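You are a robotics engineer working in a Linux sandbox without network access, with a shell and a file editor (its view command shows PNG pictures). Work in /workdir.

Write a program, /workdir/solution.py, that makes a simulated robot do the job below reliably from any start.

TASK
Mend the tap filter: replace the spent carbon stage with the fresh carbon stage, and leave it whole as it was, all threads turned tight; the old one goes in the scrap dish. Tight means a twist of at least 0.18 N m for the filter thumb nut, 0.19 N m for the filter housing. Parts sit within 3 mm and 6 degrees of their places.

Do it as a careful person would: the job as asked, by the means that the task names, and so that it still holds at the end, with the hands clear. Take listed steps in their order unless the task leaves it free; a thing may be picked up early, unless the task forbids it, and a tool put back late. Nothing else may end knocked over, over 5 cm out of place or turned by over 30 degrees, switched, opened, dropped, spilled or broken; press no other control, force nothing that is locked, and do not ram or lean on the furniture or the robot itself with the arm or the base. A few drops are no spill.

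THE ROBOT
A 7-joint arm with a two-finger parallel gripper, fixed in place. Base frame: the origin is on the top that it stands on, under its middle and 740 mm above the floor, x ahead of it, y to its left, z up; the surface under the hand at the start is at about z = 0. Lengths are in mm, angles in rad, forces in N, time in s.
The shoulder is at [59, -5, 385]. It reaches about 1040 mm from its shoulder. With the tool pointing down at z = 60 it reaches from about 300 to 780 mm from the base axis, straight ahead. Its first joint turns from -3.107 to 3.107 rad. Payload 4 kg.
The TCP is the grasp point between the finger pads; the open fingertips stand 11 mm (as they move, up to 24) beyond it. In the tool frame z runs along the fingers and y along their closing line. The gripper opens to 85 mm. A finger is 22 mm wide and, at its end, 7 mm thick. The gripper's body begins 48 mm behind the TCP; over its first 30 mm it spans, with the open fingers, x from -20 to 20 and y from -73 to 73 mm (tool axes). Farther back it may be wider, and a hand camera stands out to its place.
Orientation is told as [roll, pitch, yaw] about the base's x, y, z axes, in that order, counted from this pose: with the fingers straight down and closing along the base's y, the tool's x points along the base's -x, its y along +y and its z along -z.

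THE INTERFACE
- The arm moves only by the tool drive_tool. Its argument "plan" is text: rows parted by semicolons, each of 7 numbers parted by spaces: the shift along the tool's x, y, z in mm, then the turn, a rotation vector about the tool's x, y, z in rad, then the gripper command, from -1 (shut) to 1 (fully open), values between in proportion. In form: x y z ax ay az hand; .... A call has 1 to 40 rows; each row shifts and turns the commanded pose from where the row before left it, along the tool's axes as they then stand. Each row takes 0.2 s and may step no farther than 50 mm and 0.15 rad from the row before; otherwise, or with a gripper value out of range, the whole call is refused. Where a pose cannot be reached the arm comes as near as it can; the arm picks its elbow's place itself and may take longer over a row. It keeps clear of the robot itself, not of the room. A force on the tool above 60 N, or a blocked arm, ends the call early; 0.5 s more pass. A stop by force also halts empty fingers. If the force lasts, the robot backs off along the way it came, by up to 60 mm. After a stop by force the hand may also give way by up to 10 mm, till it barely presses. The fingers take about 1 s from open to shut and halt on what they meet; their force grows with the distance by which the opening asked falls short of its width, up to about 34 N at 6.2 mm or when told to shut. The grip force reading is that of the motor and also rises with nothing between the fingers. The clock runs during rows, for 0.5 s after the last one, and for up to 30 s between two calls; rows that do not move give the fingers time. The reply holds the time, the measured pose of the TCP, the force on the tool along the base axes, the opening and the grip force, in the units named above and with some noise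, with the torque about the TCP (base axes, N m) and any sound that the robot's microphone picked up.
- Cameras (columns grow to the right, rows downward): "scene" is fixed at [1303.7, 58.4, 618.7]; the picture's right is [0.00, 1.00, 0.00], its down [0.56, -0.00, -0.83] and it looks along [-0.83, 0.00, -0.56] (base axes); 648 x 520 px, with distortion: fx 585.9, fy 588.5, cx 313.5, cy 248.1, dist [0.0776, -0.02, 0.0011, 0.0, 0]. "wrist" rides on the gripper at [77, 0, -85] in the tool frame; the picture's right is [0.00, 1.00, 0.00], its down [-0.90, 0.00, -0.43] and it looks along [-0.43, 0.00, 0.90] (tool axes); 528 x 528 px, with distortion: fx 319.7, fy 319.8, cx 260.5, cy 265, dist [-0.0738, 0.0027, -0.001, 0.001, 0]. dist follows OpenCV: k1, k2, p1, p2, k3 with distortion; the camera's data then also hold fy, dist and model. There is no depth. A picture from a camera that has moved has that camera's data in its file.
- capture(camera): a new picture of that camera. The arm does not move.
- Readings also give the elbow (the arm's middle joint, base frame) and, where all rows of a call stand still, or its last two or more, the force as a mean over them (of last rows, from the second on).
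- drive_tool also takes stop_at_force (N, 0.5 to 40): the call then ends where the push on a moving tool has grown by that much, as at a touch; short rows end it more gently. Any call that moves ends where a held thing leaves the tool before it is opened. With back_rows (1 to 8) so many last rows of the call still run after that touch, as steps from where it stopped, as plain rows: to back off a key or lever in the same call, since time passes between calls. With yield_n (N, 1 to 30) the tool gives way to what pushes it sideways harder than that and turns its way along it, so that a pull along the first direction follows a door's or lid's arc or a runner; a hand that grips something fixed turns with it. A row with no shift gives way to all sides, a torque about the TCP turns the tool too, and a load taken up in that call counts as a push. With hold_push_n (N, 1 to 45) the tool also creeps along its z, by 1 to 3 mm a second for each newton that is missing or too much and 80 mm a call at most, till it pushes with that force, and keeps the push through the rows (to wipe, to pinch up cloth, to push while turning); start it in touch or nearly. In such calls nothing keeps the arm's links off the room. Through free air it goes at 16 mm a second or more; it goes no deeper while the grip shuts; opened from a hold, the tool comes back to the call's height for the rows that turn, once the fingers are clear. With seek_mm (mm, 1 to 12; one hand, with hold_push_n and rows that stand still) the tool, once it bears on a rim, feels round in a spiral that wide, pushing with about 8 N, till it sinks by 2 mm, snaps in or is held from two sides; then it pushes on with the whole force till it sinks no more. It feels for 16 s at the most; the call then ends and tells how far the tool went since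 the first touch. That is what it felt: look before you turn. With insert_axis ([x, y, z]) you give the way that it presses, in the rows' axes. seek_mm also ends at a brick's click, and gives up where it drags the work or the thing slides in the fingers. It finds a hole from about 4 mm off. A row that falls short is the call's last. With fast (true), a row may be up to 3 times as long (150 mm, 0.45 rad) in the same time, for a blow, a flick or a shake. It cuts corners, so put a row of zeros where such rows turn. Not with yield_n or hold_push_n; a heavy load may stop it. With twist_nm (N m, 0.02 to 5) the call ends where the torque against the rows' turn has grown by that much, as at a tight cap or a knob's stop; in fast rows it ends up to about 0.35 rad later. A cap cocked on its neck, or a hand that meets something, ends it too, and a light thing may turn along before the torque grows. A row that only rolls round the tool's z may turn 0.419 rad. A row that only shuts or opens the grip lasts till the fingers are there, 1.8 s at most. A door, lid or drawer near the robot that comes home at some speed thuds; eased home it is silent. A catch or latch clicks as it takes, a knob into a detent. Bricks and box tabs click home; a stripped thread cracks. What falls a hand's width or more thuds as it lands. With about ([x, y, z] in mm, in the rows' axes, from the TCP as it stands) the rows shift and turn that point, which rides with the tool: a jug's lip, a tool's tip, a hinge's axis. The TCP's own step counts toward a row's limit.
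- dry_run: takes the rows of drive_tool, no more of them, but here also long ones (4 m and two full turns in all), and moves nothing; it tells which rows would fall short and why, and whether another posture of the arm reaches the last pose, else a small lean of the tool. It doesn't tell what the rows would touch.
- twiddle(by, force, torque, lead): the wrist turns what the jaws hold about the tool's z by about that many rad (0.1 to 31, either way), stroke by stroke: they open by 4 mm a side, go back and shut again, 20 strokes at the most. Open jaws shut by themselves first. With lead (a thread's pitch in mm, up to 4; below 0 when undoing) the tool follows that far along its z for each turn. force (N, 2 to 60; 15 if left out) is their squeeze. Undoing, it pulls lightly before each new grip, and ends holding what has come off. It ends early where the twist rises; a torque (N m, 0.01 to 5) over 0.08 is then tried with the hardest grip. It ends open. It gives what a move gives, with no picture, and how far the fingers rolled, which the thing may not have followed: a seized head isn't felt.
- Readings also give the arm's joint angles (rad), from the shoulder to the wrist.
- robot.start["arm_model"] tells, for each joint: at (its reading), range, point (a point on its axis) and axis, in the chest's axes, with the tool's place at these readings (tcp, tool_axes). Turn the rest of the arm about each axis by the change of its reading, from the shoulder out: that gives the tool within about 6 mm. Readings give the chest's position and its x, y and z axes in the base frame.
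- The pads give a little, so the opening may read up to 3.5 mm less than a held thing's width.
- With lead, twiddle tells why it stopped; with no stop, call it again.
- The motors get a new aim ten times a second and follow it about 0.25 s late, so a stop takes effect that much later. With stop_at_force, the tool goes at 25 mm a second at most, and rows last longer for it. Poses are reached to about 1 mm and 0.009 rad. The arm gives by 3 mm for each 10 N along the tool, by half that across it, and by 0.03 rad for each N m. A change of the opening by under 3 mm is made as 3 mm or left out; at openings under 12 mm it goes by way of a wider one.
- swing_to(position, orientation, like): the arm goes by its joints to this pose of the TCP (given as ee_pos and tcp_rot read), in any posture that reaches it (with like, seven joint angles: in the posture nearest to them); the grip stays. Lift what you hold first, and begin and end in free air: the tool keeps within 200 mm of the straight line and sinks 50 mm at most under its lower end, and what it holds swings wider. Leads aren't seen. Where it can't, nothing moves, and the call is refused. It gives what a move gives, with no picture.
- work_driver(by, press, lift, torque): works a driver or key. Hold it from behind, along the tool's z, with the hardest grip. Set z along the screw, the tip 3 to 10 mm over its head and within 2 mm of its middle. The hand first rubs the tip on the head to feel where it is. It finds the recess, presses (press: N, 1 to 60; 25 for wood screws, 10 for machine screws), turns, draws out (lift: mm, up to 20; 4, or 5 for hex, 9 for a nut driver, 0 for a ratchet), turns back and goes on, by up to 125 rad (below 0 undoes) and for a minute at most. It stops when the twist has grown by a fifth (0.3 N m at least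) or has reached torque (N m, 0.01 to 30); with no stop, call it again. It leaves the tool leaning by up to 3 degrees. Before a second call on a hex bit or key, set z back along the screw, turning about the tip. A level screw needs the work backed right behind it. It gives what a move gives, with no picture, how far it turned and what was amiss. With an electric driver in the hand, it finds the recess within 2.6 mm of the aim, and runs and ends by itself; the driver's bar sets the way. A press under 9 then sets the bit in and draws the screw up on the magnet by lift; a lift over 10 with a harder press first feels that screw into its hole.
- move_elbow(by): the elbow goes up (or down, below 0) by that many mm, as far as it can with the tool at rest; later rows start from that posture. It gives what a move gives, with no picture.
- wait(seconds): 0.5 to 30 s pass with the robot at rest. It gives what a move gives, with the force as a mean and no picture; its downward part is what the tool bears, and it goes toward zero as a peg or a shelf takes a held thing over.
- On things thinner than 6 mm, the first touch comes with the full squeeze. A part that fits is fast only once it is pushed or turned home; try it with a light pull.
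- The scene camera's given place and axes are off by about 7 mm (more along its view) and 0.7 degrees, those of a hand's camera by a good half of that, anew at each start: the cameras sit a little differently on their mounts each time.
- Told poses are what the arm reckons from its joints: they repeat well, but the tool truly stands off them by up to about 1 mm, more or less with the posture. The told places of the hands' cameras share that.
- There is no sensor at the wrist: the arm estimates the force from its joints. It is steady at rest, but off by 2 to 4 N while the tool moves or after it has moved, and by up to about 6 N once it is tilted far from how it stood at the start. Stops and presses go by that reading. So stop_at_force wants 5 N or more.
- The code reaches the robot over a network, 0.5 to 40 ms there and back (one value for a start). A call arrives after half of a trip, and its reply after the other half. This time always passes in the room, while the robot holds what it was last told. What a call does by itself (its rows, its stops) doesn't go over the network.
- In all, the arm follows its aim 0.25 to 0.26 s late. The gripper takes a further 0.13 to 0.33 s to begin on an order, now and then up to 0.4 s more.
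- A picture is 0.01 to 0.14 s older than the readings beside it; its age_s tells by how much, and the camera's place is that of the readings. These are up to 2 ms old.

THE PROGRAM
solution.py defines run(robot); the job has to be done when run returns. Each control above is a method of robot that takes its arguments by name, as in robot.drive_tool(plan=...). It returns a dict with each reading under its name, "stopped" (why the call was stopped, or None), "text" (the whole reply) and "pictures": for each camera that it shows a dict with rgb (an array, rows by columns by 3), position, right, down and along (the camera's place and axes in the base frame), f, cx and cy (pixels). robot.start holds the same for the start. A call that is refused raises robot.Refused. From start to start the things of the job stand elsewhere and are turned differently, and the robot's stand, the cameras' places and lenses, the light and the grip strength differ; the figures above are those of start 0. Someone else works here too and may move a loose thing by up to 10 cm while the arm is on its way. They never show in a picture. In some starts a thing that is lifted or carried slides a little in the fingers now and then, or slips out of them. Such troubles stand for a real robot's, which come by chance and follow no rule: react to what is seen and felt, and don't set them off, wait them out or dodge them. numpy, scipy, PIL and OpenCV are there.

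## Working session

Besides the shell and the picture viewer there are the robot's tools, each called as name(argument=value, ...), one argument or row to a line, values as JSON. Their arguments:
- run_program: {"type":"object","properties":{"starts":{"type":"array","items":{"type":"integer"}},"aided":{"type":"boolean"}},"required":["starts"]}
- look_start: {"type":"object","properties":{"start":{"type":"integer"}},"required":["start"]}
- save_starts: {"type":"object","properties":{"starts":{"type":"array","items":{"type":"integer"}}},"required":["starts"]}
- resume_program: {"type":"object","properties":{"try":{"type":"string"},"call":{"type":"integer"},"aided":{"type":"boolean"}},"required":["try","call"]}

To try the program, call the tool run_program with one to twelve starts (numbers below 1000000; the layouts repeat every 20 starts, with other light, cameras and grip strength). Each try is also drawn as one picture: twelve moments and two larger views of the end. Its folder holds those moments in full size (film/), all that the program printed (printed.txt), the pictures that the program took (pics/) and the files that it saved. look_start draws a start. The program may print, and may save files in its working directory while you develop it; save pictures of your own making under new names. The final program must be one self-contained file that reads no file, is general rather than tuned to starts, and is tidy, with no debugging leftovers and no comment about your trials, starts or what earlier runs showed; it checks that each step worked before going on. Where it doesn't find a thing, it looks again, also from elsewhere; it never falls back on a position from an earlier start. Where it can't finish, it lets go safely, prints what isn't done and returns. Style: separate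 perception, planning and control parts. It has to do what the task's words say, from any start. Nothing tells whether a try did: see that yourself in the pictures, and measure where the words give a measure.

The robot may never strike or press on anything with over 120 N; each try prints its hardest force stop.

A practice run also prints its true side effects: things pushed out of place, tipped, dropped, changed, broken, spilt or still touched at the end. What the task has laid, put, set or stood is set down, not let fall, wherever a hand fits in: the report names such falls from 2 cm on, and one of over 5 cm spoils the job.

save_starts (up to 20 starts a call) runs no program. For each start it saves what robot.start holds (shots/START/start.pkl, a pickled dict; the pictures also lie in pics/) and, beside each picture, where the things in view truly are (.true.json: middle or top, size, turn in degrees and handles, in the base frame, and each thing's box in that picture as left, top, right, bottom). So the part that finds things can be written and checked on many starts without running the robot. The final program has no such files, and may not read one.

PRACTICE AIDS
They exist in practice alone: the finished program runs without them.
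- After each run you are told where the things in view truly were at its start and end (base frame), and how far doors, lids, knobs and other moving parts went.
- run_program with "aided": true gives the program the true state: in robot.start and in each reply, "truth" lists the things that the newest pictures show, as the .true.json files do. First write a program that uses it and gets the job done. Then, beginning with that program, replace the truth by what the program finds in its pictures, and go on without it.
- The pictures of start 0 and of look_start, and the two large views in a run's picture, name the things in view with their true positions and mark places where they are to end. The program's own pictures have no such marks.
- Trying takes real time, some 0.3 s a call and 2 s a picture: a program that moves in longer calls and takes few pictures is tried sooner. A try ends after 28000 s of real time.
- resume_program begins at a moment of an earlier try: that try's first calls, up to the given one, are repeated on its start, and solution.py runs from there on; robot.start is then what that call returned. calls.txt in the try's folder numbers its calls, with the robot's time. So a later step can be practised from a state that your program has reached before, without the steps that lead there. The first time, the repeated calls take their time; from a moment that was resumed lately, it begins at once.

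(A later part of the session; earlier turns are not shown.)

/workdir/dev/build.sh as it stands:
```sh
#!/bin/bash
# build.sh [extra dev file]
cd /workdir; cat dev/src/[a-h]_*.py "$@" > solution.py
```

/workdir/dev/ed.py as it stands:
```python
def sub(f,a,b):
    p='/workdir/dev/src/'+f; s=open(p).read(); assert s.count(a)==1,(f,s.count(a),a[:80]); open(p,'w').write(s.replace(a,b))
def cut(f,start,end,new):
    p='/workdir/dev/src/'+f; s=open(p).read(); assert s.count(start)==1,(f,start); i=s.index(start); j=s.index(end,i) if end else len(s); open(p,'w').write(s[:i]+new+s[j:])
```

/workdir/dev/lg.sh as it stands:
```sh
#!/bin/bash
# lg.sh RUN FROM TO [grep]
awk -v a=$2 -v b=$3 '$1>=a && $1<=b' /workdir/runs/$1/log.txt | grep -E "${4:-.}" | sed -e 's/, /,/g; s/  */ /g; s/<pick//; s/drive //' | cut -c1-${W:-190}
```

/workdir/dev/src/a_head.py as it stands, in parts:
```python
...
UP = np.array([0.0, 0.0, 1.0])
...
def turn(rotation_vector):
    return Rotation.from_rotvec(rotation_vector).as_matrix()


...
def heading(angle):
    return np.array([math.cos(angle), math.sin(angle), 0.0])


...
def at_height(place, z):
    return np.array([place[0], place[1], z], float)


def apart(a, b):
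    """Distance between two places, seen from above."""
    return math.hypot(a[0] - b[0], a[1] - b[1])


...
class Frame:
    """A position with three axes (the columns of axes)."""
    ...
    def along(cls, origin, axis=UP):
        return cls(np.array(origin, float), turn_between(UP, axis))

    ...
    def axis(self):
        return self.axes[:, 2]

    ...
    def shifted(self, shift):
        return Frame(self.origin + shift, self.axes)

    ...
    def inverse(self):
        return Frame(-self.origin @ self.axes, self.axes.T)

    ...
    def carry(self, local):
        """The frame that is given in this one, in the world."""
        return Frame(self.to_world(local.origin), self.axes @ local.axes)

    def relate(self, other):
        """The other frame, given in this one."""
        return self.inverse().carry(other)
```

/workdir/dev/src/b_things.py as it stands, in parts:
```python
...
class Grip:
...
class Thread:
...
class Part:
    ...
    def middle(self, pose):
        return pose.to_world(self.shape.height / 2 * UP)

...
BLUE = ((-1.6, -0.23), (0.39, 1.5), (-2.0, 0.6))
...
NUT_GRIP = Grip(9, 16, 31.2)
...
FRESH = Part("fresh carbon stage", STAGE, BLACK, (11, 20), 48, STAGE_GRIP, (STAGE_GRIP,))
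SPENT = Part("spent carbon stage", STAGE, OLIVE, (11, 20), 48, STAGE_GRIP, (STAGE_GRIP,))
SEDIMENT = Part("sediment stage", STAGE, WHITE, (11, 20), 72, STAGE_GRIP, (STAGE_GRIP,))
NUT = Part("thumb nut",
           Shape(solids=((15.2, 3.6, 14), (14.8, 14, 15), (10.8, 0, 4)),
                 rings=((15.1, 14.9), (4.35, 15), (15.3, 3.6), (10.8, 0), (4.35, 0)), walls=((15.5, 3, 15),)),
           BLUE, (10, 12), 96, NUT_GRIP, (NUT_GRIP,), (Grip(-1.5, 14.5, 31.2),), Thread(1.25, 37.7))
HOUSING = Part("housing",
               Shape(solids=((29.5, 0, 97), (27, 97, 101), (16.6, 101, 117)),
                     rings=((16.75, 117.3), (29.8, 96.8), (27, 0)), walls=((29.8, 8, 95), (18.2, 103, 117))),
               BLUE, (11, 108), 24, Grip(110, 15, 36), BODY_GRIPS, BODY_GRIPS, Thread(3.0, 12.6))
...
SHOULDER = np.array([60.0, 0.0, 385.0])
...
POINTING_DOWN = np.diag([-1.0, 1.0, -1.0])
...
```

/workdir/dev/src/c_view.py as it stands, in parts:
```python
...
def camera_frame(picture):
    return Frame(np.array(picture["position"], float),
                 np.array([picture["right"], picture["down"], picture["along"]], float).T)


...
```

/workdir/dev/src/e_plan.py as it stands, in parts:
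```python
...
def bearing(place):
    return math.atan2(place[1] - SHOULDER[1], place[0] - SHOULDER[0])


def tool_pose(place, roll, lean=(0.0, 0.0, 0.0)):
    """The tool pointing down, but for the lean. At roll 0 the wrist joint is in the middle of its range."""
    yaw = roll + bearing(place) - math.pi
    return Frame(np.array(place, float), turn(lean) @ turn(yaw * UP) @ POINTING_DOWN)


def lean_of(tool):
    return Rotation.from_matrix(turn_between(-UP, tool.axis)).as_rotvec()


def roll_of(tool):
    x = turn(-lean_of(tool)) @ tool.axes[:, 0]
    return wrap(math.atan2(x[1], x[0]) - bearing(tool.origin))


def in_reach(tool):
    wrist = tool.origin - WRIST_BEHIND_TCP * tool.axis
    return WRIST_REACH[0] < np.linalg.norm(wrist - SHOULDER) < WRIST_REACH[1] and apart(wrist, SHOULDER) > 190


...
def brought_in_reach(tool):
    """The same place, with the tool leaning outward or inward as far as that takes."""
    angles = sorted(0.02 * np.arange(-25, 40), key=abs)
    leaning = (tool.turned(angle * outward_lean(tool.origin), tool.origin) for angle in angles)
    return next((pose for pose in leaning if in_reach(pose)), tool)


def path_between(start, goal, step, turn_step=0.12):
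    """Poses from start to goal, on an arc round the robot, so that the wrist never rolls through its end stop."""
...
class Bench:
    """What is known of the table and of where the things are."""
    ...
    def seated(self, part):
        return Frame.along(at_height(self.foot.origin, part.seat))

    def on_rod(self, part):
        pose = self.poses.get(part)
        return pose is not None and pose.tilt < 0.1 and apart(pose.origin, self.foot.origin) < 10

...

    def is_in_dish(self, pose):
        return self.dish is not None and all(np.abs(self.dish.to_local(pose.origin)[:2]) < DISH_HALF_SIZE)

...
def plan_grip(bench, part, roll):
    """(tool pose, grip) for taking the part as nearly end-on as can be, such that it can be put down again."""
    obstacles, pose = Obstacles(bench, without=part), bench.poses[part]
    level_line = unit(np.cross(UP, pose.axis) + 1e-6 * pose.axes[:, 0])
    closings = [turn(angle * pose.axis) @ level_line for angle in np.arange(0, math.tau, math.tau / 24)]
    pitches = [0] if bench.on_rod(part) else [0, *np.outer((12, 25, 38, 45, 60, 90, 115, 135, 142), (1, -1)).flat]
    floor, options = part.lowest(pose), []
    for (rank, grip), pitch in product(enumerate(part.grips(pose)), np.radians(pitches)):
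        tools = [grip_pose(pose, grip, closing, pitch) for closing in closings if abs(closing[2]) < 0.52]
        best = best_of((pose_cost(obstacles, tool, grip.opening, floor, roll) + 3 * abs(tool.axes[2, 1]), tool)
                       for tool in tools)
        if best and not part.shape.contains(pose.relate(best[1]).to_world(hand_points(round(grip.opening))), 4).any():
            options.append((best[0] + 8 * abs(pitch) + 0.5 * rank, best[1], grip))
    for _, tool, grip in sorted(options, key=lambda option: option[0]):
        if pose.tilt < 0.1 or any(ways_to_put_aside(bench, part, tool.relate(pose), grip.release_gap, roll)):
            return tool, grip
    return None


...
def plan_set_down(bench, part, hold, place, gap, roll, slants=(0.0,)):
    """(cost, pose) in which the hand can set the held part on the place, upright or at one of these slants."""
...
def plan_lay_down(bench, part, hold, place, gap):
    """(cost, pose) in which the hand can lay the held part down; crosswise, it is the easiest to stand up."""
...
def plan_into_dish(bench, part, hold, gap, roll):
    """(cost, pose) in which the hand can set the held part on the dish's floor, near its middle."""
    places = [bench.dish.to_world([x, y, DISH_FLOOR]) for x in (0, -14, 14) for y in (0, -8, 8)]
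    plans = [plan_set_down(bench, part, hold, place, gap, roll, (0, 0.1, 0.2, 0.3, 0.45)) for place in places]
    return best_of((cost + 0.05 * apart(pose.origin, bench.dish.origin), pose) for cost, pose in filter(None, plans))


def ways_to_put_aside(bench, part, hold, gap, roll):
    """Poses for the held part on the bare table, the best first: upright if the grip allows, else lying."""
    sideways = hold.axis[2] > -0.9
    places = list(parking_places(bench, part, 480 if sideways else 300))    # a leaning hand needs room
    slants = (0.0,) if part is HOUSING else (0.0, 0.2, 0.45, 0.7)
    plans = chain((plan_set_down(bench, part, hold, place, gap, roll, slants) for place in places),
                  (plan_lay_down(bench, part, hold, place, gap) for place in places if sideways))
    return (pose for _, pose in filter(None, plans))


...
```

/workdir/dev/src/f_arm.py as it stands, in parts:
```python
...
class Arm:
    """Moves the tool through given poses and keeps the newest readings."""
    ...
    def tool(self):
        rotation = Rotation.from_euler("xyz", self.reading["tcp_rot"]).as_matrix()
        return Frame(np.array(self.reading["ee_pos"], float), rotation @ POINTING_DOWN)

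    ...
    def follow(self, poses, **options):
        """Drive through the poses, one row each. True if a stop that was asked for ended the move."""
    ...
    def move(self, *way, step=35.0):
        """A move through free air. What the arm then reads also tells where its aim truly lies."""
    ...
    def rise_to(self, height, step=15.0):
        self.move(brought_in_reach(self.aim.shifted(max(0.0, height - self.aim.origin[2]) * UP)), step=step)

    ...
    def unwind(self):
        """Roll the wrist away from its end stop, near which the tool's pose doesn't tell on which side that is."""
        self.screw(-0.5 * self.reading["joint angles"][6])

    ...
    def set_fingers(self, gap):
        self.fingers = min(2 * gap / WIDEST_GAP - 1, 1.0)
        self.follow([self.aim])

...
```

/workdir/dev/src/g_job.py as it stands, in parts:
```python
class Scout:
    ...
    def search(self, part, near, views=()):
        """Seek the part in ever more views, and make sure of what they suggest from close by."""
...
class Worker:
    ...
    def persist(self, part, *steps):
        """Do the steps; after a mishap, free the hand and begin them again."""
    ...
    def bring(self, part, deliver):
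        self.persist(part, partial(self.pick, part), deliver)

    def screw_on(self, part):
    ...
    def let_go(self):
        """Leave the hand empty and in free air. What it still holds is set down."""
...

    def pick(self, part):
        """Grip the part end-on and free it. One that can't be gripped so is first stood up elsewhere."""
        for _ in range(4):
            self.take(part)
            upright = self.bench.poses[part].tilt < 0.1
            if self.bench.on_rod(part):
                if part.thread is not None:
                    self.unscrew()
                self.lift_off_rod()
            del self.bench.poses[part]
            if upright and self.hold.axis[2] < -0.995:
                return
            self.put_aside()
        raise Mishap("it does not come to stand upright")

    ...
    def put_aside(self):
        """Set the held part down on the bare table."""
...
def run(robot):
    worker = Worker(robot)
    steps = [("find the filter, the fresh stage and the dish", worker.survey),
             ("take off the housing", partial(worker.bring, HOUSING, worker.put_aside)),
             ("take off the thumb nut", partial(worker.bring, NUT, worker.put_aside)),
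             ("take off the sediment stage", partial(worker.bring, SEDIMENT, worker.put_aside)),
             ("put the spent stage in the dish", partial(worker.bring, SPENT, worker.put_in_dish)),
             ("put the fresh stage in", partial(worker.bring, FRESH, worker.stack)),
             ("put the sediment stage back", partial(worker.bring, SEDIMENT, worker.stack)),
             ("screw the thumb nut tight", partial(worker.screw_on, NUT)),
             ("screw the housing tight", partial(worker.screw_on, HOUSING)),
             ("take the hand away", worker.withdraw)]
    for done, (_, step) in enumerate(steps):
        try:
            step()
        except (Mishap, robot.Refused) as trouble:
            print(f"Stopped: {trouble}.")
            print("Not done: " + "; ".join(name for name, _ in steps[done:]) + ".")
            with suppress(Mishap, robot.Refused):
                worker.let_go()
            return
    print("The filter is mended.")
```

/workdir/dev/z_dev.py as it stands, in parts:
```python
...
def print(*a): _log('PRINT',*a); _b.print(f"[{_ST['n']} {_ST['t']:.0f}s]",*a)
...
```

```bash
cd /workdir; cat dev/env.py | head -30; cat > dev/t50.py <<'EOF'
import sys; sys.path.insert(0,'/workdir/dev')
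src=''.join(open(f).read() for f in sorted(__import__('glob').glob('/workdir/dev/src/[a-h]_*.py')))
exec(compile(src,'src','exec'))
def bench(fr=500,fb=0.6):
    b=Bench(); b.foot=Frame(at_height(SHOULDER+fr*heading(fb),0),np.eye(3)); b.table[:]=True; b.seen[:]=True; return b
hold=Frame(26*UP,POINTING_DOWN)
for r in (170,190,210,230,780,800,820,840,860,880):
    out=[]
    for yaw in (0,0.8,1.57):
        b=bench(); b.dish=Frame(at_height(SHOULDER+r*heading(0),0),turn(yaw*UP))
        p=plan_into_dish(b,SPENT,hold,60.7,0.0)
        if p:
            t=p[1].carry(hold.inverse()); top=brought_in_reach(t.shifted(95*UP)); mid=t.shifted(40*UP)
            out.append(f"tilt {p[1].tilt:.2f} top {in_reach(top)} mid {in_reach(mid)}")
        else: out.append(None)
    print('dish',r,out,'look',in_reach(brought_in_reach(tool_pose(at_height(b.dish.origin,230),0))))
for r in (200,230,260,290,700,720,740,770,800):
    b=bench(); b.poses[FRESH]=Frame.along(at_height(SHOULDER+r*heading(0),0))
    p=plan_grip(b,FRESH,0.0)
    print('fresh',r,p and (np.round(lean_of(p[0]),2),in_reach(p[0].shifted(50*UP))))
for r in (280,300,330,690,700,710,720,730,740):
    b=bench(r,0); b.poses={part:b.seated(part) for part in (SPENT,SEDIMENT,NUT,HOUSING)}
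    p=plan_grip(b,HOUSING,-1.7)
    print('filter',r,p and np.round(lean_of(brought_in_reach(p[0].shifted(104*UP))),2), p and np.round(lean_of(brought_in_reach(p[0].shifted(50*UP))),2))
EOF
python3 dev/t50.py
```

```text
import glob,pickle,time
for _f in sorted(glob.glob('dev/src/[a-h]_*.py')): exec(compile(open(_f).read(),_f,'exec'))
from dev.data import *
from dev.mont import montage
np.set_printoptions(precision=2,suppress=True,linewidth=200)
def toolof(l): return Frame(np.array(l['p']),Rotation.from_euler('xyz',l['rpy']).as_matrix()@np.diag([-1.,1,-1]))
def draw(v,shape,pose,others=(),zoom=3,half=73):
    pts,n=outline(v,shape,pose,others); px=v.project(pose.to_world(pts)); c=np.clip(v.project(pose.to_world([0,0,shape.height/2])).astype(int),0,v.size-1)
    im=cv2.copyMakeBorder(v.smooth[...,::-1].astype(np.uint8),half,half,half,half,0)[c[1]:c[1]+2*half,c[0]:c[0]+2*half]
    im=cv2.resize(im,None,fx=zoom,fy=zoom,interpolation=cv2.INTER_CUBIC)
    for p in (px-c+half+.5)*zoom-.5: cv2.circle(im,tuple(np.rint(p).astype(int)),1,(0,255,255),-1)
    return im
NAME={'housing':'filter housing','thumb nut':'filter thumb nut'}
def truth(l,part): return l['truth'][NAME.get(part.name,part.name)]
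def calibrated(run):
    L=load_run(run); m=np.zeros(6)
    fix=fixture(run)
    V=lambda i:View(load_pic(L[i]['png']),toolof(L[i]).carry(fix),m,toolof(L[i]),L[i]['gap']) if L[i]['cam']=='wrist' else View(load_pic(L[i]['png']))
    idx=[i for i,l in enumerate(L) if 'look_round' in l['who'] or (i<9 and '<listcomp>' in l['who'])][:6]
    vs=[V(i) for i in idx]; T=np.array(L[idx[0]]['truth']['filter housing']['centre'],float); T[2]=0
    f=calibrate(vs[:3],Frame.along(T)); f=calibrate(vs,f.pose); m[:]=f.mount
    return L,V,f.pose
def profile(samples,shape,vary,values):
    """mean edge strength across the outline as one parameter varies; vary(value)->Shape with only that edge"""
    out=[]
    for val in values:
        sh=vary(val); tot=[]
        for v,pose,others in samples:
            pts,n=outline(v,Shape(shape.solids,sh.rings,sh.walls),pose,others)
            if not len(pts): continue
dish 170 ['tilt 0.30 top True mid True', 'tilt 0.30 top True mid False', 'tilt 0.30 top True mid True'] look True
dish 190 ['tilt 0.30 top True mid True', 'tilt 0.30 top True mid True', 'tilt 0.20 top True mid False'] look True
dish 210 ['tilt 0.20 top True mid True', 'tilt 0.20 top True mid True', 'tilt 0.20 top True mid True'] look True
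dish 230 ['tilt 0.10 top True mid False', 'tilt 0.10 top True mid False', 'tilt 0.10 top True mid False'] look True
dish 780 ['tilt 0.20 top True mid True', 'tilt 0.20 top True mid True', 'tilt 0.20 top True mid True'] look True
dish 800 ['tilt 0.30 top True mid True', 'tilt 0.30 top True mid True', 'tilt 0.30 top True mid True'] look True
dish 820 ['tilt 0.45 top True mid True', 'tilt 0.30 top True mid True', 'tilt 0.30 top True mid True'] look True
dish 840 ['tilt 0.45 top True mid True', 'tilt 0.45 top True mid True', 'tilt 0.45 top True mid True'] look True
dish 860 [None, 'tilt 0.45 top True mid True', 'tilt 0.45 top True mid True'] look True
dish 880 [None, None, None] look True
fresh 200 (array([0.1 , 0.18, 0.  ]), np.False_)
fresh 230 (array([0.15, 0.15, 0.  ]), True)
fresh 260 (array([0.15, 0.15, 0.  ]), True)
fresh 290 (array([0., 0., 0.]), True)
fresh 700 (array([0., 0., 0.]), True)
fresh 720 (array([0., 0., 0.]), True)
fresh 740 (array([-0.  , -0.21,  0.  ]), True)
fresh 770 (array([-0.  , -0.21,  0.  ]), True)
fresh 800 (array([-0.  , -0.44,  0.  ]), True)
filter 280 [0. 0. 0.] [0. 0. 0.]
filter 300 [0. 0. 0.] [0. 0. 0.]
filter 330 [0. 0. 0.] [0. 0. 0.]
filter 690 [0. 0. 0.] [0. 0. 0.]
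filter 700 [ 0.   -0.02  0.  ] [0. 0. 0.]
filter 710 [ 0.   -0.04  0.  ] [0. 0. 0.]
filter 720 None None
filter 730 None None
filter 740 None None
```

```bash
cd /workdir; cat > dev/z_far.py <<'EOF'


_run2 = run
def run(robot):
    t = {t["name"]: t for t in robot.start["truth"]}["filter housing"]["centre"]
    arm = Arm(robot)
    r0, b = apart(t, SHOULDER), bearing(t)
    want = {688: 712, 637: 703, 617: 708}[min((688, 637, 617), key=lambda r: abs(r - r0))]
    arm.rise_to(345); arm.unwind()
    arm.move(brought_in_reach(tool_pose(at_height(t, 250), 0.0)))
    arm.move(tool_pose(at_height(t, 149), 0.0), step=15)
    arm.set_fingers(0)
    arm.move(tool_pose(at_height(t, 160), 0.0), step=3) if False else arm.follow(path_between(arm.aim, tool_pose(at_height(t, 160), 0.0), 3))
    p = SHOULDER + want * heading(b)
    arm.follow(path_between(arm.aim, tool_pose(at_height(p, 160), 0.0), 8))
    arm.follow(path_between(arm.aim, tool_pose(at_height(p, 149), 0.0), 3))
    arm.set_fingers(85); arm.rise_to(200)
    arm.move(tool_pose(at_height(SHOULDER + 450 * heading(b), 345), 0.0))
    class R:
        Refused = robot.Refused
        def __getattr__(s, n): return getattr(robot, n)
    r = R(); rep = robot.wait(seconds=0.5); rep["pictures"] = robot.capture(camera="wrist")["pictures"]
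    fix = arm.tool.relate(camera_frame(rep["pictures"]["wrist"]))
    true = Arm(robot).tool.relate(camera_frame(robot.start["pictures"]["wrist"]))
    cam = Arm(type("X", (), {"start": rep})).tool.carry(true)
    rep["pictures"]["wrist"].update(position=cam.origin, right=cam.axes[:, 0], down=cam.axes[:, 1], along=cam.axes[:, 2])
    r.start = rep
    _run2(r)
EOF
dev/build.sh dev/z_dev.py dev/z_far.py
```

```text
(no output)
```

run_program(
  starts=[508,516,511],
  aided=true,
)

```text
start 508: the program ran to its end; ended at 945 s after 539 calls; force stops 0; side effects: none; picture: runs/038_start508/film.png
truly, at the start (base frame, mm): filter foot middle [667.0, -272.0, 62.0], turned 63.0 degrees; mineral stage middle [686.0, -286.0, 36.0], turned 63.0 degrees; fresh carbon stage middle [505.0, -161.0, 12.0], turned -39.0 degrees; sediment stage middle [686.0, -286.0, 84.0], turned 63.0 degrees; filter thumb nut middle [686.0, -286.0, 103.0], turned 63.0 degrees; filter housing middle [686.0, -286.0, 83.0], turned 63.0 degrees; spent carbon stage middle [686.0, -286.0, 60.0], turned 63.0 degrees; filter scrap top [495.0, -17.0, 5.0], turned -145.0 degrees; scrap dish middle [495.0, -17.0, 13.0], turned -145.0 degrees
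truly, at the end (base frame, mm): filter foot middle [672.0, -275.0, 62.0], turned 68.0 degrees; mineral stage middle [692.0, -287.0, 36.0], turned 68.0 degrees; fresh carbon stage middle [692.0, -287.0, 60.0], turned 26.0 degrees; sediment stage middle [692.0, -286.0, 84.0], turned 68.0 degrees; filter housing middle [692.0, -287.0, 83.0], turned 138.0 degrees; spent carbon stage middle [497.0, -17.0, 17.0], turned 68.0 degrees; filter scrap top [495.0, -17.0, 5.0], turned -145.0 degrees
[526 945s] The filter is mended.

start 516: the program ran to its end; ended at 929 s after 537 calls; force stops 0; side effects: none; picture: runs/038_start516/film.png
truly, at the start (base frame, mm): filter foot middle [669.0, -253.0, 62.0], turned -119.0 degrees; mineral stage middle [651.0, -239.0, 36.0], turned -119.0 degrees; fresh carbon stage middle [509.0, -148.0, 12.0], turned 100.0 degrees; sediment stage middle [651.0, -239.0, 84.0], turned -119.0 degrees; filter housing middle [651.0, -239.0, 83.0], turned -119.0 degrees; spent carbon stage middle [651.0, -239.0, 60.0], turned -119.0 degrees; filter scrap top [321.0, -233.0, 5.0], turned 170.0 degrees
truly, at the end (base frame, mm): filter foot middle [716.0, -270.0, 62.0], turned -118.0 degrees; mineral stage middle [698.0, -256.0, 36.0], turned -119.0 degrees; fresh carbon stage middle [698.0, -256.0, 60.0], turned 41.0 degrees; sediment stage middle [698.0, -256.0, 84.0], turned 141.0 degrees; filter housing middle [698.0, -256.0, 83.0], turned 45.0 degrees; spent carbon stage middle [319.0, -233.0, 17.0], turned -178.0 degrees; filter scrap top [321.0, -233.0, 5.0], turned 170.0 degrees
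[524 929s] The filter is mended.

start 511: the program ran to its end; ended at 917 s after 524 calls; force stops 0; side effects: none; picture: runs/038_start511/film.png
truly, at the start (base frame, mm): filter foot middle [634.0, -238.0, 62.0], turned -179.0 degrees; mineral stage middle [638.0, -215.0, 36.0], turned -179.0 degrees; fresh carbon stage middle [464.0, -102.0, 12.0], turned -108.0 degrees; sediment stage middle [638.0, -215.0, 84.0], turned -179.0 degrees; filter thumb nut middle [638.0, -215.0, 103.0], turned -179.0 degrees; filter housing middle [638.0, -215.0, 83.0], turned -179.0 degrees; spent carbon stage middle [638.0, -215.0, 60.0], turned -179.0 degrees; filter scrap top [345.0, -36.0, 5.0], turned 104.0 degrees; scrap dish middle [345.0, -36.0, 13.0], turned 104.0 degrees
truly, at the end (base frame, mm): filter foot middle [712.0, -265.0, 62.0], turned 180.0 degrees; mineral stage middle [716.0, -243.0, 36.0], turned 180.0 degrees; fresh carbon stage middle [717.0, -243.0, 60.0], turned 28.0 degrees; sediment stage middle [717.0, -243.0, 84.0], turned 74.0 degrees; filter housing middle [716.0, -243.0, 83.0], turned -132.0 degrees; spent carbon stage middle [348.0, -35.0, 17.0], turned 120.0 degrees; filter scrap top [345.0, -36.0, 5.0], turned 104.0 degrees
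[510 917s] The filter is mended.
```

```bash
cd /workdir; cat dev/z_drop.py dev/z_drop_s.py dev/z_drop_h.py
```

```text
# ======== forced drops for practising the recovery (development only) ========
import random as _rnd
_RNG=_rnd.Random(); _DROP={'armed':False,'list':[]}
_mv=Arm.move
def _move(s,*way,step=35.0):
    w=_ST['w']
    if _DROP['armed'] and len(way)>3 and w.held is not None and w.held not in w.bench.poses and s.fingers==-1:
        poses=[pose for leg in zip([s.aim,*way],way) for pose in path_between(*leg,step)]
        near=[i for i,p in enumerate(poses) if _DROP['lo']<apart(p.origin,w.bench.foot.origin)<_DROP['hi']]
        if near:
            k=max(_RNG.choice(near)-1,0); _DROP['armed']=False; rows=[]
            for i,pose in enumerate(poses[:min(k+4,40)]):
                st=s.aim.relate(pose); rows.append((*st.origin,*Rotation.from_matrix(st.axes).as_rotvec(),-1 if i<k else 2*(w.grip.width+6)/85-1)); s.aim=pose
            s.reading=s.robot.drive_tool(plan='; '.join(' '.join(f'{v:.4f}' for v in r) for r in rows)); s.aim=s.tool; s.fingers=rows[-1][-1]
            if s.fingers==-1: s.set_fingers(w.grip.width+6)
            _T.pop(_NAMES.get(w.held.name,w.held.name),None); s.robot.wait(seconds=3); s.robot.capture(camera='scene'); s.robot.capture(camera='wrist'); s.rest()
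            t=_T.get(_NAMES.get(w.held.name,w.held.name)) or dict(centre=[9999,0,-1],tilt=-1)
            print(f"DROP {w.held.name} at {apart(poses[min(k+1,len(poses)-1)].origin,w.bench.foot.origin):.0f} -> {apart(t['centre'],w.bench.foot.origin):.0f} z {t['centre'][2]:.0f} tilt {t['tilt']}")
            raise Mishap('dropped')
    return _mv(s,*way,step=step)
Arm.move=_move
def _arm_drop(lo=0,hi=100): _DROP.update(armed=True,lo=lo,hi=hi)
def _run(robot):
    _RNG.seed(int(sum(robot.start['ee_pos'])*10))
    w=Worker(robot); w.ATTEMPTS=4; w.survey()
    try:
        w.bring(HOUSING,w.put_aside)
        for part,rest in ((NUT,103),(SEDIMENT,72)):
            for k in range(3):
                _arm_drop(10,90)
                if k==0: w.bring(part,w.put_aside)
                else: w.bring(part,lambda:(w.hover_over_rod(rest) if _DROP['armed'] else None,w.put_aside()))
                print('parked',_T[_NAMES.get(part.name,part.name)]['tilt'])
    except Mishap as m: print('FAILED',m)
def _run(robot):
    _RNG.seed(int(sum(robot.start['ee_pos'])*10))
    w=Worker(robot); w.ATTEMPTS=3; w.survey()
    try:
        for k in range(4):
            _arm_drop()
            if k==0: w.bring(HOUSING,w.put_aside)
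            else: w.bring(HOUSING,lambda:(w.hover_over_rod(30) if _DROP['armed'] else None,w.put_aside()))
            print('parked')
    except Mishap as m: print('FAILED',m)
```

```bash
cd /workdir; dev/build.sh dev/z_dev.py dev/z_drop.py dev/z_drop_s.py
```

```text
(no output)
```

run_program(
  starts=[520,521,523,524,527,532,534,539],
  aided=true,
)

```text
start 520: the program ran to its end; ended at 3385 s after 2056 calls; force stops 0; side effects: none; picture: runs/039_start520/film.png
truly, at the start (base frame, mm): filter foot middle [514.0, 173.0, 62.0], turned -48.0 degrees; mineral stage middle [495.0, 160.0, 36.0], turned -48.0 degrees; fresh carbon stage middle [672.0, -2.0, 12.0], turned -101.0 degrees; sediment stage middle [495.0, 160.0, 84.0], turned -48.0 degrees; filter thumb nut middle [495.0, 160.0, 103.0], turned -48.0 degrees; filter housing middle [495.0, 160.0, 83.0], turned -48.0 degrees; spent carbon stage middle [495.0, 160.0, 60.0], turned -48.0 degrees; filter scrap top [758.0, 174.0, 5.0], turned -36.0 degrees; leaflet middle [577.0, 444.0, 133.0], turned 9.0 degrees
truly, at the end (base frame, mm): filter foot middle [513.0, 172.0, 62.0], turned -48.0 degrees; mineral stage middle [494.0, 159.0, 36.0], turned -48.0 degrees; fresh carbon stage middle [672.0, -2.0, 12.0], turned -101.0 degrees; filter thumb nut middle [600.0, 64.0, 8.0], turned 0.0 degrees; filter housing middle [469.0, -3.0, 59.0], turned 11.0 degrees; spent carbon stage middle [494.0, 159.0, 60.0], turned -48.0 degrees; filter scrap top [758.0, 174.0, 5.0], turned -36.0 degrees; scrap dish middle [758.0, 174.0, 13.0], turned -36.0 degrees; leaflet middle [575.0, 445.0, 133.0], turned 8.0 degrees
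[268 384s] DROP thumb nut at 22 -> 123 z 8 tilt 180
[268 384s] Thumb nut: dropped.
[396 582s] parked 0
[416 608s] DROP thumb nut at 39 -> 111 z 8 tilt 180
[416 608s] Thumb nut: dropped.
[507 744s] parked 0
[527 766s] DROP thumb nut at 59 -> 124 z 8 tilt 180
[527 766s] Thumb nut: dropped.
[617 898s] parked 0
[636 920s] DROP sediment stage at 48 -> 285 z 12 tilt 180
[636 920s] Sediment stage: dropped.
[708 1031s] parked 180
[728 1054s] DROP sediment stage at 56 -> 124 z 12 tilt 0
[728 1054s] Sediment stage: dropped.
[761 1091s] parked 0
[781 1114s] DROP sediment stage at 34 -> 952 z 24 tilt 90
[781 1114s] Sediment stage: dropped.
[1269 1979s] Sediment stage: the sediment stage is nowhere to be seen.
[1620 2608s] Sediment stage: the sediment stage is nowhere to be seen.
[2054 3379s] Sediment stage: the sediment stage is nowhere to be seen.
[2056 3384s] FAILED too many mishaps with the sediment stage

start 521: the program ran to its end; ended at 785 s after 510 calls; force stops 0; side effects: none; picture: runs/039_start521/film.png
truly, at the start (base frame, mm): filter foot middle [424.0, 214.0, 62.0], turned 66.0 degrees; mineral stage middle [443.0, 201.0, 36.0], turned 66.0 degrees; fresh carbon stage middle [589.0, 288.0, 12.0], turned 10.0 degrees; sediment stage middle [443.0, 201.0, 84.0], turned 66.0 degrees; filter housing middle [443.0, 201.0, 83.0], turned 66.0 degrees; spent carbon stage middle [443.0, 201.0, 60.0], turned 66.0 degrees; filter scrap top [642.0, 446.0, 5.0], turned 40.0 degrees; leaflet middle [346.0, 561.0, 133.0], turned 27.0 degrees; scrap dish middle [642.0, 446.0, 13.0], turned 40.0 degrees
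truly, at the end (base frame, mm): filter foot middle [424.0, 212.0, 62.0], turned 64.0 degrees; mineral stage middle [443.0, 199.0, 36.0], turned 64.0 degrees; fresh carbon stage middle [589.0, 288.0, 12.0], turned 10.0 degrees; sediment stage middle [443.0, 199.0, 84.0], turned 64.0 degrees; filter thumb nut middle [562.0, 148.0, 16.0], turned 58.0 degrees; filter housing middle [604.0, 164.0, 59.0], turned 80.0 degrees; spent carbon stage middle [443.0, 199.0, 60.0], turned 64.0 degrees; filter scrap top [642.0, 446.0, 5.0], turned 40.0 degrees; scrap dish middle [642.0, 446.0, 13.0], turned 40.0 degrees
[250 363s] DROP thumb nut at 88 -> 130 z 16 tilt 130
[250 363s] Thumb nut: dropped.
[348 520s] Thumb nut: the fingers find no way to it.
[428 651s] Thumb nut: the fingers find no way to it.
[508 780s] Thumb nut: the fingers find no way to it.
[510 785s] FAILED too many mishaps with the thumb nut

start 523: the program ran to its end; ended at 852 s after 521 calls; force stops 0; side effects: filter nut on the floor; picture: runs/039_start523/film.png
truly, at the start (base frame, mm): filter foot middle [439.0, -152.0, 62.0], turned 164.0 degrees; mineral stage middle [448.0, -132.0, 36.0], turned 164.0 degrees; fresh carbon stage middle [551.0, 7.0, 12.0], turned -152.0 degrees; sediment stage middle [448.0, -132.0, 84.0], turned 164.0 degrees; filter housing middle [448.0, -132.0, 83.0], turned 164.0 degrees; spent carbon stage middle [448.0, -132.0, 60.0], turned 164.0 degrees; filter scrap top [364.0, 96.0, 5.0], turned 139.0 degrees; leaflet middle [313.0, -360.0, 133.0], turned 136.0 degrees
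truly, at the end (base frame, mm): filter foot middle [439.0, -153.0, 62.0], turned 164.0 degrees; mineral stage middle [449.0, -132.0, 36.0], turned 164.0 degrees; fresh carbon stage middle [551.0, 7.0, 12.0], turned -152.0 degrees; sediment stage middle [449.0, -132.0, 84.0], turned 164.0 degrees; filter housing middle [592.0, -214.0, 59.0], turned -171.0 degrees; spent carbon stage middle [449.0, -132.0, 60.0], turned 164.0 degrees; filter scrap top [364.0, 96.0, 5.0], turned 139.0 degrees; leaflet middle [313.0, -360.0, 133.0], turned 136.0 degrees
[247 358s] DROP thumb nut at 48 -> 855 z -724 tilt 90
[247 358s] Thumb nut: dropped.
[315 479s] Thumb nut: the thumb nut is nowhere to be seen.
[404 639s] Thumb nut: the thumb nut is nowhere to be seen.
[519 848s] Thumb nut: the thumb nut is nowhere to be seen.
[521 852s] FAILED too many mishaps with the thumb nut

start 524: the program ran to its end; ended at 1137 s after 778 calls; force stops 0; side effects: none; picture: runs/039_start524/film.png
truly, at the start (base frame, mm): filter foot middle [540.0, -206.0, 62.0], turned 96.0 degrees; mineral stage middle [563.0, -207.0, 36.0], turned 96.0 degrees; fresh carbon stage middle [340.0, -131.0, 12.0], turned -115.0 degrees; sediment stage middle [563.0, -207.0, 84.0], turned 96.0 degrees; filter thumb nut middle [563.0, -207.0, 103.0], turned 96.0 degrees; filter housing middle [563.0, -207.0, 83.0], turned 96.0 degrees; spent carbon stage middle [563.0, -207.0, 60.0], turned 96.0 degrees; filter scrap top [376.0, 24.0, 5.0], turned 99.0 degrees; leaflet middle [243.0, -328.0, 133.0], turned 143.0 degrees
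truly, at the end (base frame, mm): filter foot middle [540.0, -205.0, 62.0], turned 96.0 degrees; mineral stage middle [563.0, -207.0, 36.0], turned 96.0 degrees; fresh carbon stage middle [340.0, -131.0, 12.0], turned -115.0 degrees; sediment stage middle [446.0, -178.0, 24.0], turned -78.0 degrees; filter thumb nut middle [681.0, -116.0, 8.0], turned 152.0 degrees; filter housing middle [544.0, -43.0, 59.0], turned -175.0 degrees; spent carbon stage middle [563.0, -207.0, 60.0], turned 96.0 degrees; filter scrap top [375.0, 24.0, 5.0], turned 99.0 degrees; leaflet middle [243.0, -328.0, 133.0], turned 143.0 degrees; scrap dish middle [375.0, 24.0, 13.0], turned 99.0 degrees
[260 374s] DROP thumb nut at 24 -> 189 z 8 tilt 180
[260 374s] Thumb nut: dropped.
[291 427s] Thumb nut: stopped in row 4: the held thing left the tool; the commanded pose is now the measured one.
[333 487s] parked 0
[353 509s] DROP thumb nut at 41 -> 104 z 8 tilt 0
[353 509s] Thumb nut: dropped.
[395 566s] parked 0
[415 589s] DROP thumb nut at 83 -> 89 z 8 tilt 0
[415 589s] Thumb nut: dropped.
[457 648s] parked 0
[476 670s] DROP sediment stage at 37 -> 255 z 12 tilt 180
[476 670s] Sediment stage: dropped.
[509 713s] parked 180
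[529 735s] DROP sediment stage at 31 -> 121 z 24 tilt 90
[529 735s] Sediment stage: dropped.
[622 883s] Sediment stage: the fingers find no way to it.
[699 1006s] Sediment stage: the fingers find no way to it.
[776 1130s] Sediment stage: the fingers find no way to it.
[778 1136s] FAILED too many mishaps with the sediment stage

start 527: the program ran to its end; ended at 1078 s after 771 calls; force stops 0; side effects: none; picture: runs/039_start527/film.png
truly, at the start (base frame, mm): filter foot middle [624.0, -163.0, 62.0], turned 150.0 degrees; mineral stage middle [639.0, -145.0, 36.0], turned 150.0 degrees; fresh carbon stage middle [371.0, -364.0, 12.0], turned 68.0 degrees; sediment stage middle [639.0, -145.0, 84.0], turned 150.0 degrees; filter housing middle [639.0, -145.0, 83.0], turned 150.0 degrees; spent carbon stage middle [639.0, -145.0, 60.0], turned 150.0 degrees; filter scrap top [328.0, -212.0, 5.0], turned -25.0 degrees; leaflet middle [232.0, -485.0, 133.0], turned 135.0 degrees; scrap dish middle [328.0, -212.0, 13.0], turned -25.0 degrees
truly, at the end (base frame, mm): filter foot middle [624.0, -163.0, 62.0], turned 150.0 degrees; mineral stage middle [639.0, -145.0, 36.0], turned 150.0 degrees; fresh carbon stage middle [371.0, -364.0, 12.0], turned 68.0 degrees; sediment stage middle [557.0, -21.0, 12.0], turned -122.0 degrees; filter thumb nut middle [485.0, -94.0, 8.0], turned -110.0 degrees; filter housing middle [496.0, -248.0, 59.0], turned 179.0 degrees; spent carbon stage middle [639.0, -145.0, 60.0], turned 150.0 degrees; filter scrap top [328.0, -212.0, 5.0], turned -25.0 degrees; scrap dish middle [328.0, -212.0, 13.0], turned -25.0 degrees
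[257 368s] DROP thumb nut at 25 -> 203 z 8 tilt 0
[257 368s] Thumb nut: dropped.
[299 427s] parked 0
[319 450s] DROP thumb nut at 12 -> 127 z 8 tilt 180
[319 450s] Thumb nut: dropped.
[424 613s] parked 0
[444 634s] DROP thumb nut at 82 -> 172 z 8 tilt 180
[444 634s] Thumb nut: dropped.
[503 731s] Thumb nut: stopped in row 1: the held thing left the tool; the commanded pose is now the measured one.
[613 892s] parked 0
[632 916s] DROP sediment stage at 90 -> 250 z 12 tilt 0
[632 916s] Sediment stage: dropped.
[665 955s] parked 0
[685 978s] DROP sediment stage at 44 -> 157 z 12 tilt 180
[685 978s] Sediment stage: dropped.
[718 1018s] parked 177
[738 1041s] DROP sediment stage at 22 -> 150 z 12 tilt 0
[738 1041s] Sediment stage: dropped.
[771 1078s] parked 0

start 532: the program ran to its end; ended at 699 s after 461 calls; force stops 0; side effects: none; picture: runs/039_start532/film.png
truly, at the start (base frame, mm): filter foot middle [523.0, 227.0, 62.0], turned -7.0 degrees; mineral stage middle [516.0, 205.0, 36.0], turned -7.0 degrees; fresh carbon stage middle [713.0, 83.0, 12.0], turned 40.0 degrees; sediment stage middle [516.0, 205.0, 84.0], turned -7.0 degrees; filter housing middle [516.0, 205.0, 83.0], turned -7.0 degrees; spent carbon stage middle [516.0, 205.0, 60.0], turned -7.0 degrees; filter scrap top [738.0, 275.0, 5.0], turned -24.0 degrees
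truly, at the end (base frame, mm): filter foot middle [522.0, 226.0, 62.0], turned -7.0 degrees; mineral stage middle [515.0, 204.0, 36.0], turned -7.0 degrees; fresh carbon stage middle [714.0, 83.0, 12.0], turned 41.0 degrees; sediment stage middle [515.0, 204.0, 84.0], turned -7.0 degrees; filter thumb nut middle [611.0, 59.0, 8.0], turned -15.0 degrees; filter housing middle [377.0, 293.0, 59.0], turned 96.0 degrees; spent carbon stage middle [515.0, 204.0, 60.0], turned -7.0 degrees; filter scrap top [738.0, 275.0, 5.0], turned -24.0 degrees; scrap dish middle [738.0, 275.0, 13.0], turned -24.0 degrees
[251 385s] DROP thumb nut at 86 -> 100 z 8 tilt 180
[251 385s] Thumb nut: dropped.
[342 523s] parked 0
[352 532s] Thumb nut: it has been moved.
[394 595s] DROP thumb nut at 35 -> 202 z 12 tilt 36
[394 595s] Thumb nut: dropped.
[425 643s] Thumb nut: stopped in row 8: the held thing left the tool; the commanded pose is now the measured one.
[458 693s] Thumb nut: stopped in row 9: the held thing left the tool; the commanded pose is now the measured one.
[461 699s] FAILED too many mishaps with the thumb nut

start 534: the program ran to its end; ended at 985 s after 704 calls; force stops 0; side effects: none; picture: runs/039_start534/film.png
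truly, at the start (base frame, mm): filter foot middle [424.0, 273.0, 62.0], turned -46.0 degrees; mineral stage middle [406.0, 260.0, 36.0], turned -46.0 degrees; fresh carbon stage middle [681.0, 138.0, 12.0], turned 12.0 degrees; sediment stage middle [406.0, 260.0, 84.0], turned -46.0 degrees; filter housing middle [406.0, 260.0, 83.0], turned -46.0 degrees; spent carbon stage middle [406.0, 260.0, 60.0], turned -46.0 degrees; filter scrap top [729.0, 283.0, 5.0], turned 11.0 degrees
truly, at the end (base frame, mm): filter foot middle [424.0, 273.0, 62.0], turned -46.0 degrees; mineral stage middle [405.0, 260.0, 36.0], turned -46.0 degrees; fresh carbon stage middle [681.0, 138.0, 12.0], turned 12.0 degrees; sediment stage middle [577.0, 273.0, 12.0], turned -138.0 degrees; filter thumb nut middle [265.0, 316.0, 8.0], turned 14.0 degrees; filter housing middle [509.0, 131.0, 59.0], turned 18.0 degrees; spent carbon stage middle [405.0, 260.0, 60.0], turned -46.0 degrees; filter scrap top [729.0, 283.0, 5.0], turned 11.0 degrees; scrap dish middle [729.0, 283.0, 13.0], turned 11.0 degrees; leaflet middle [614.0, 555.0, 133.0], turned 0.0 degrees
[237 344s] DROP thumb nut at 73 -> 96 z 8 tilt 0
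[237 344s] Thumb nut: dropped.
[279 402s] parked 0
[299 423s] DROP thumb nut at 90 -> 99 z 8 tilt 0
[299 423s] Thumb nut: dropped.
[341 482s] parked 0
[361 503s] DROP thumb nut at 89 -> 102 z 8 tilt 0
[361 503s] Thumb nut: dropped.
[404 562s] parked 0
[423 586s] DROP sediment stage at 49 -> 286 z 24 tilt 90
[423 586s] Sediment stage: dropped.
[561 799s] parked 0
[581 821s] DROP sediment stage at 23 -> 226 z 12 tilt 180
[581 821s] Sediment stage: dropped.
[651 925s] parked 180
[671 948s] DROP sediment stage at 22 -> 127 z 12 tilt 0
[671 948s] Sediment stage: dropped.
[704 985s] parked 0

start 539: the program ran to its end; ended at 905 s after 617 calls; force stops 0; side effects: none; picture: runs/039_start539/film.png
truly, at the start (base frame, mm): filter foot middle [525.0, -354.0, 62.0], turned 106.0 degrees; mineral stage middle [547.0, -351.0, 36.0], turned 106.0 degrees; fresh carbon stage middle [434.0, -225.0, 12.0], turned 12.0 degrees; sediment stage middle [547.0, -351.0, 84.0], turned 106.0 degrees; filter housing middle [547.0, -351.0, 83.0], turned 106.0 degrees; spent carbon stage middle [547.0, -351.0, 60.0], turned 106.0 degrees; filter scrap top [564.0, -38.0, 5.0], turned 171.0 degrees; scrap dish middle [564.0, -38.0, 13.0], turned 171.0 degrees; leaflet middle [229.0, -409.0, 133.0], turned 132.0 degrees
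truly, at the end (base frame, mm): filter foot middle [525.0, -354.0, 62.0], turned 106.0 degrees; mineral stage middle [548.0, -351.0, 36.0], turned 106.0 degrees; fresh carbon stage middle [434.0, -225.0, 12.0], turned 12.0 degrees; sediment stage middle [548.0, -351.0, 84.0], turned 106.0 degrees; filter thumb nut middle [517.0, -246.0, 8.0], turned 42.0 degrees; filter housing middle [608.0, -200.0, 59.0], turned -164.0 degrees; spent carbon stage middle [548.0, -351.0, 60.0], turned 106.0 degrees; filter scrap top [564.0, -38.0, 5.0], turned 171.0 degrees; scrap dish middle [564.0, -38.0, 13.0], turned 171.0 degrees; leaflet middle [229.0, -409.0, 133.0], turned 132.0 degrees
[243 352s] DROP thumb nut at 28 -> 39 z 37 tilt 43
[243 352s] Thumb nut: dropped.
[348 492s] parked 0
[368 515s] DROP thumb nut at 65 -> 109 z 8 tilt 180
[368 515s] Thumb nut: dropped.
[461 661s] Thumb nut: the fingers find no way to it.
[538 782s] Thumb nut: the fingers find no way to it.
[615 900s] Thumb nut: the fingers find no way to it.
[617 905s] FAILED too many mishaps with the thumb nut
```

```bash
cd /workdir; cat > /tmp/e2.py <<'EOF'
import sys; sys.path.insert(0,'/workdir/dev')
from ed import *
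sub('e_plan.py','''    pitches = [0] if bench.on_rod(part) else [0, *np.outer((12, 25, 38, 45, 60, 90, 115, 135, 142), (1, -1)).flat]
''','''    pitches = [0] if bench.on_rod(part) else [0, *np.outer((12, 25, 38, 45, 60, 90, 115, 135, 142), (1, -1)).flat, 180]
''')
sub('e_plan.py','''    """Poses for the held part on the bare table, the best first: upright if the grip allows, else lying."""''',
'''    """Poses for the held part on the bare table, the best first: upright, else lying, else on its head."""''')
sub('e_plan.py','''                  (plan_lay_down(bench, part, hold, place, gap) for place in places if sideways))
''','''                  (plan_lay_down(bench, part, hold, place, gap) for place in places if sideways),
                  (plan_set_down(bench, part, hold, place, gap, roll, (math.pi,)) for place in places if on_head))
''')
sub('e_plan.py','''    sideways = hold.axis[2] > -0.9
''','''    sideways, on_head = hold.axis[2] > -0.9, hold.axis[2] > 0.95
''')
sub('e_plan.py','''    def is_in_dish(self, pose):''','''    def neighbour(self, part):
        """The part on the table that is nearest to this one; None if none is near."""
        place = self.poses[part].origin
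        near = {other: apart(other.middle(pose), place) for other, pose in self.poses.items()
                if other is not part and not self.on_rod(other) and not self.is_in_dish(pose)}
        return min((other for other in near if near[other] < 170), key=near.get, default=None)

    def is_in_dish(self, pose):''')
sub('g_job.py','''        self.persist(part, partial(self.pick, part), deliver)
''','''        self.persist(part, partial(self.make_room, part), partial(self.pick, part), deliver)
''')
sub('g_job.py','''    def pick(self, part):''','''    def make_room(self, part):
        """If the fingers find no way to the part, move the one next to it elsewhere."""
        neighbour = self.bench.neighbour(part) if part in self.bench.poses else None
        if neighbour is not None and plan_grip(self.bench, part, 0.0) is None:
            self.pick(neighbour)
            self.put_aside()

    def pick(self, part):''')
sub('g_job.py','''        except (Mishap, robot.Refused) as trouble:''','''        except Exception as trouble:''')
sub('g_job.py','''            with suppress(Mishap, robot.Refused):
                worker.let_go()''','''            with suppress(Exception):
                worker.let_go()''')
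EOF
python3 /tmp/e2.py; awk 'length>120' dev/src/*.py; W=200 dev/lg.sh 039_start539 368 400 'confirm |plan_grip|PRINT' ; W=200 dev/lg.sh 039_start524 529 570 'confirm |plan_grip|PRINT'; W=200 dev/lg.sh 039_start521 250 300 'confirm |plan_grip|PRINT'; grep -n "twice\|dropped" runs/039_start539/calls.txt | head -3; sed -n '1,8p' runs/039_start539/calls.txt
```

```text
 368 515.3 PRINT DROP thumb nut at 65 -> 109 z 8 tilt 180
 368 515.3 PRINT Thumb nut: dropped.
 386 539.8 confirm thumb nut True (0.87,0.87) mid [517.7,-246.2,7.5] tilt 180 T [517.0,-246.0,8.0] tilt 180 yaw 42.0
 386 539.8 plan_grip None
 529 735.3 PRINT DROP sediment stage at 31 -> 121 z 24 tilt 90
 529 735.3 PRINT Sediment stage: dropped.
 547 761.0 confirm sediment stage True (0.26,0.36) mid [445.1,-178.7,24.0] tilt 90 T [446.0,-178.0,24.0] tilt 90 yaw -78.0
 547 761.0 plan_grip None
 562 785.8 confirm sediment stage True (0.35,0.35) mid [445.4,-179.0,24.0] tilt 90 T [446.0,-178.0,24.0] tilt 90 yaw -78.0
 562 785.8 plan_grip None
 250 363.4 PRINT DROP thumb nut at 88 -> 130 z 16 tilt 130
 250 363.4 PRINT Thumb nut: dropped.
 268 390.2 confirm thumb nut True (0.42,0.42) mid [563.5,148.7,7.5] tilt 0 T [562.0,148.0,16.0] tilt 130 yaw 58.0
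 268 390.2 plan_grip None
 284 416.4 confirm thumb nut True (0.47,0.47) mid [563.7,148.7,7.5] tilt 0 T [562.0,148.0,16.0] tilt 130 yaw 58.0
 284 416.4 plan_grip None
 300 442.9 confirm thumb nut True (0.42,0.42) mid [563.5,149.0,7.5] tilt 0 T [562.0,148.0,16.0] tilt 130 yaw 58.0
 300 442.9 plan_grip None
1 1.2 s drive_tool
2 2.1 s drive_tool
3 3.8 s drive_tool
4 3.8 s capture
5 5.5 s drive_tool
6 6.5 s wait
7 6.5 s capture
8 8.1 s drive_tool
```

```bash
cd /workdir; python3 - <<'EOF'
import sys; sys.path.insert(0,'/workdir/dev')
from ed import *
sub('g_job.py','''            self.pick(neighbour)
            self.put_aside()
''','''            self.pick(neighbour)
            self.put_aside()
            self.scout.search(part, self.bench.poses[part].origin)
''')
EOF
W=200 dev/lg.sh 039_start524 529 548 'candid' | head -3; cat > dev/t51.py <<'EOF'
import sys,time,glob
exec(compile(''.join(open(f).read() for f in sorted(glob.glob('/workdir/dev/src/[a-h]_*.py'))),'src','exec'))
def bench(xy,yaw,**poses):
    b=Bench(); b.foot=Frame(at_height(xy,0),turn(math.radians(yaw+90)*UP)); b.table[:]=True; b.seen[:]=True
    b.poses={SPENT:b.seated(SPENT)}; b.poses.update({globals()[k]:v for k,v in poses.items()}); return b
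st=lambda x,y:Frame.along([x,y,0])
def show(tag,b,part):
    t=time.time(); p=plan_grip(b,part,0.0)
    print(tag,p and (np.round(lean_of(p[0]),2),round(roll_of(p[0]),1),p[1]),f'{time.time()-t:.1f}s',b.neighbour(part) and b.neighbour(part).name)
    if p:
        q=next(ways_to_put_aside(b,part,p[0].relate(b.poses[part]),p[1].release_gap,0.0)); print('    ->',np.round(q.origin),round(q.tilt,2))
b=bench((548,-351),106,HOUSING=st(608,-200),FRESH=st(434,-225),NUT=Frame.along([517,-246,15],-UP)); b.poses[SEDIMENT]=b.seated(SEDIMENT); show('539',b,NUT)
for a in range(0,180,15):
    ax=heading(math.radians(a))
    b=bench((563,-207),96,HOUSING=st(544,-43),FRESH=st(340,-131),SEDIMENT=Frame.along(np.array([446,-178,24])-12*ax,ax)); show(f'524 {a}',b,SEDIMENT)
EOF
python3 dev/t51.py 2>&1 | grep -v '\->' | cut -c1-150;  python3 dev/t51.py | sed -n 2p
```

```text
 535 741.2 candidates sediment stage 0.84 [456.6,-176.4,24.0] ax [-0.977,-0.214,0.0]; 0.83 [456.5,-176.4,24.0] ax [-0.977,-0.212,0.0]; 0.79 [433.9,-181.4,24.0] ax [0.977,0.214,0.0] T [446.0,-178.0,24.
 538 745.2 candidates sediment stage 0.80 [457.1,-176.2,24.0] ax [-0.977,-0.213,0.0]; 0.79 [434.3,-181.3,24.0] ax [0.977,0.215,0.0]; 0.78 [457.2,-176.2,24.0] ax [-0.977,-0.214,0.0] T [446.0,-178.0,24.
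539 (array([0., 0., 0.]), 1.8, Grip(height=-1.5, depth=14.5, width=31.2)) 1.4s fresh carbon stage
524 0 None 0.0s fresh carbon stage
524 15 None 0.0s fresh carbon stage
524 30 None 0.0s fresh carbon stage
524 45 None 0.1s fresh carbon stage
524 60 None 0.1s fresh carbon stage
524 75 (array([-0.51,  0.14,  0.  ]), 1.7, Grip(height=14, depth=12, width=47.7)) 0.2s fresh carbon stage
524 90 (array([-0.53,  0.24,  0.  ]), 2.1, Grip(height=14, depth=12, width=47.7)) 0.2s fresh carbon stage
524 105 None 0.0s fresh carbon stage
524 120 None 0.0s fresh carbon stage
524 135 None 0.0s fresh carbon stage
524 150 (array([-0.23,  0.13,  0.  ]), -0.1, Grip(height=14, depth=12, width=47.7)) 0.5s fresh carbon stage
524 165 (array([-0.25,  0.07,  0.  ]), 0.2, Grip(height=14, depth=12, width=47.7)) 0.4s fresh carbon stage
    -> [ 376. -364.   15.] 3.14
```

```bash
cd /workdir; python3 - <<'EOF'
import sys; sys.path.insert(0,'/workdir/dev')
from ed import *
sub('b_things.py','''           BLUE, (10, 12), 96, NUT_GRIP, (NUT_GRIP,), (Grip(-1.5, 14.5, 31.2),), Thread(1.25, 37.7))''',
'''           BLUE, (10, 12), 96, NUT_GRIP, (NUT_GRIP,), (Grip(5, 15, 31.2), Grip(-1.5, 14.5, 31.2)), Thread(1.25, 37.7))''')
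EOF
awk 'length>120' dev/src/*.py; python3 dev/t51.py | head -2; sed -i 's/w.ATTEMPTS=4/w.ATTEMPTS=5/' dev/z_drop_s.py; dev/build.sh dev/z_dev.py dev/z_drop.py dev/z_drop_s.py
```

```text
539 (array([0., 0., 0.]), 1.8, Grip(height=5, depth=15, width=31.2)) 1.5s fresh carbon stage
    -> [ 376. -364.   15.] 3.14
```

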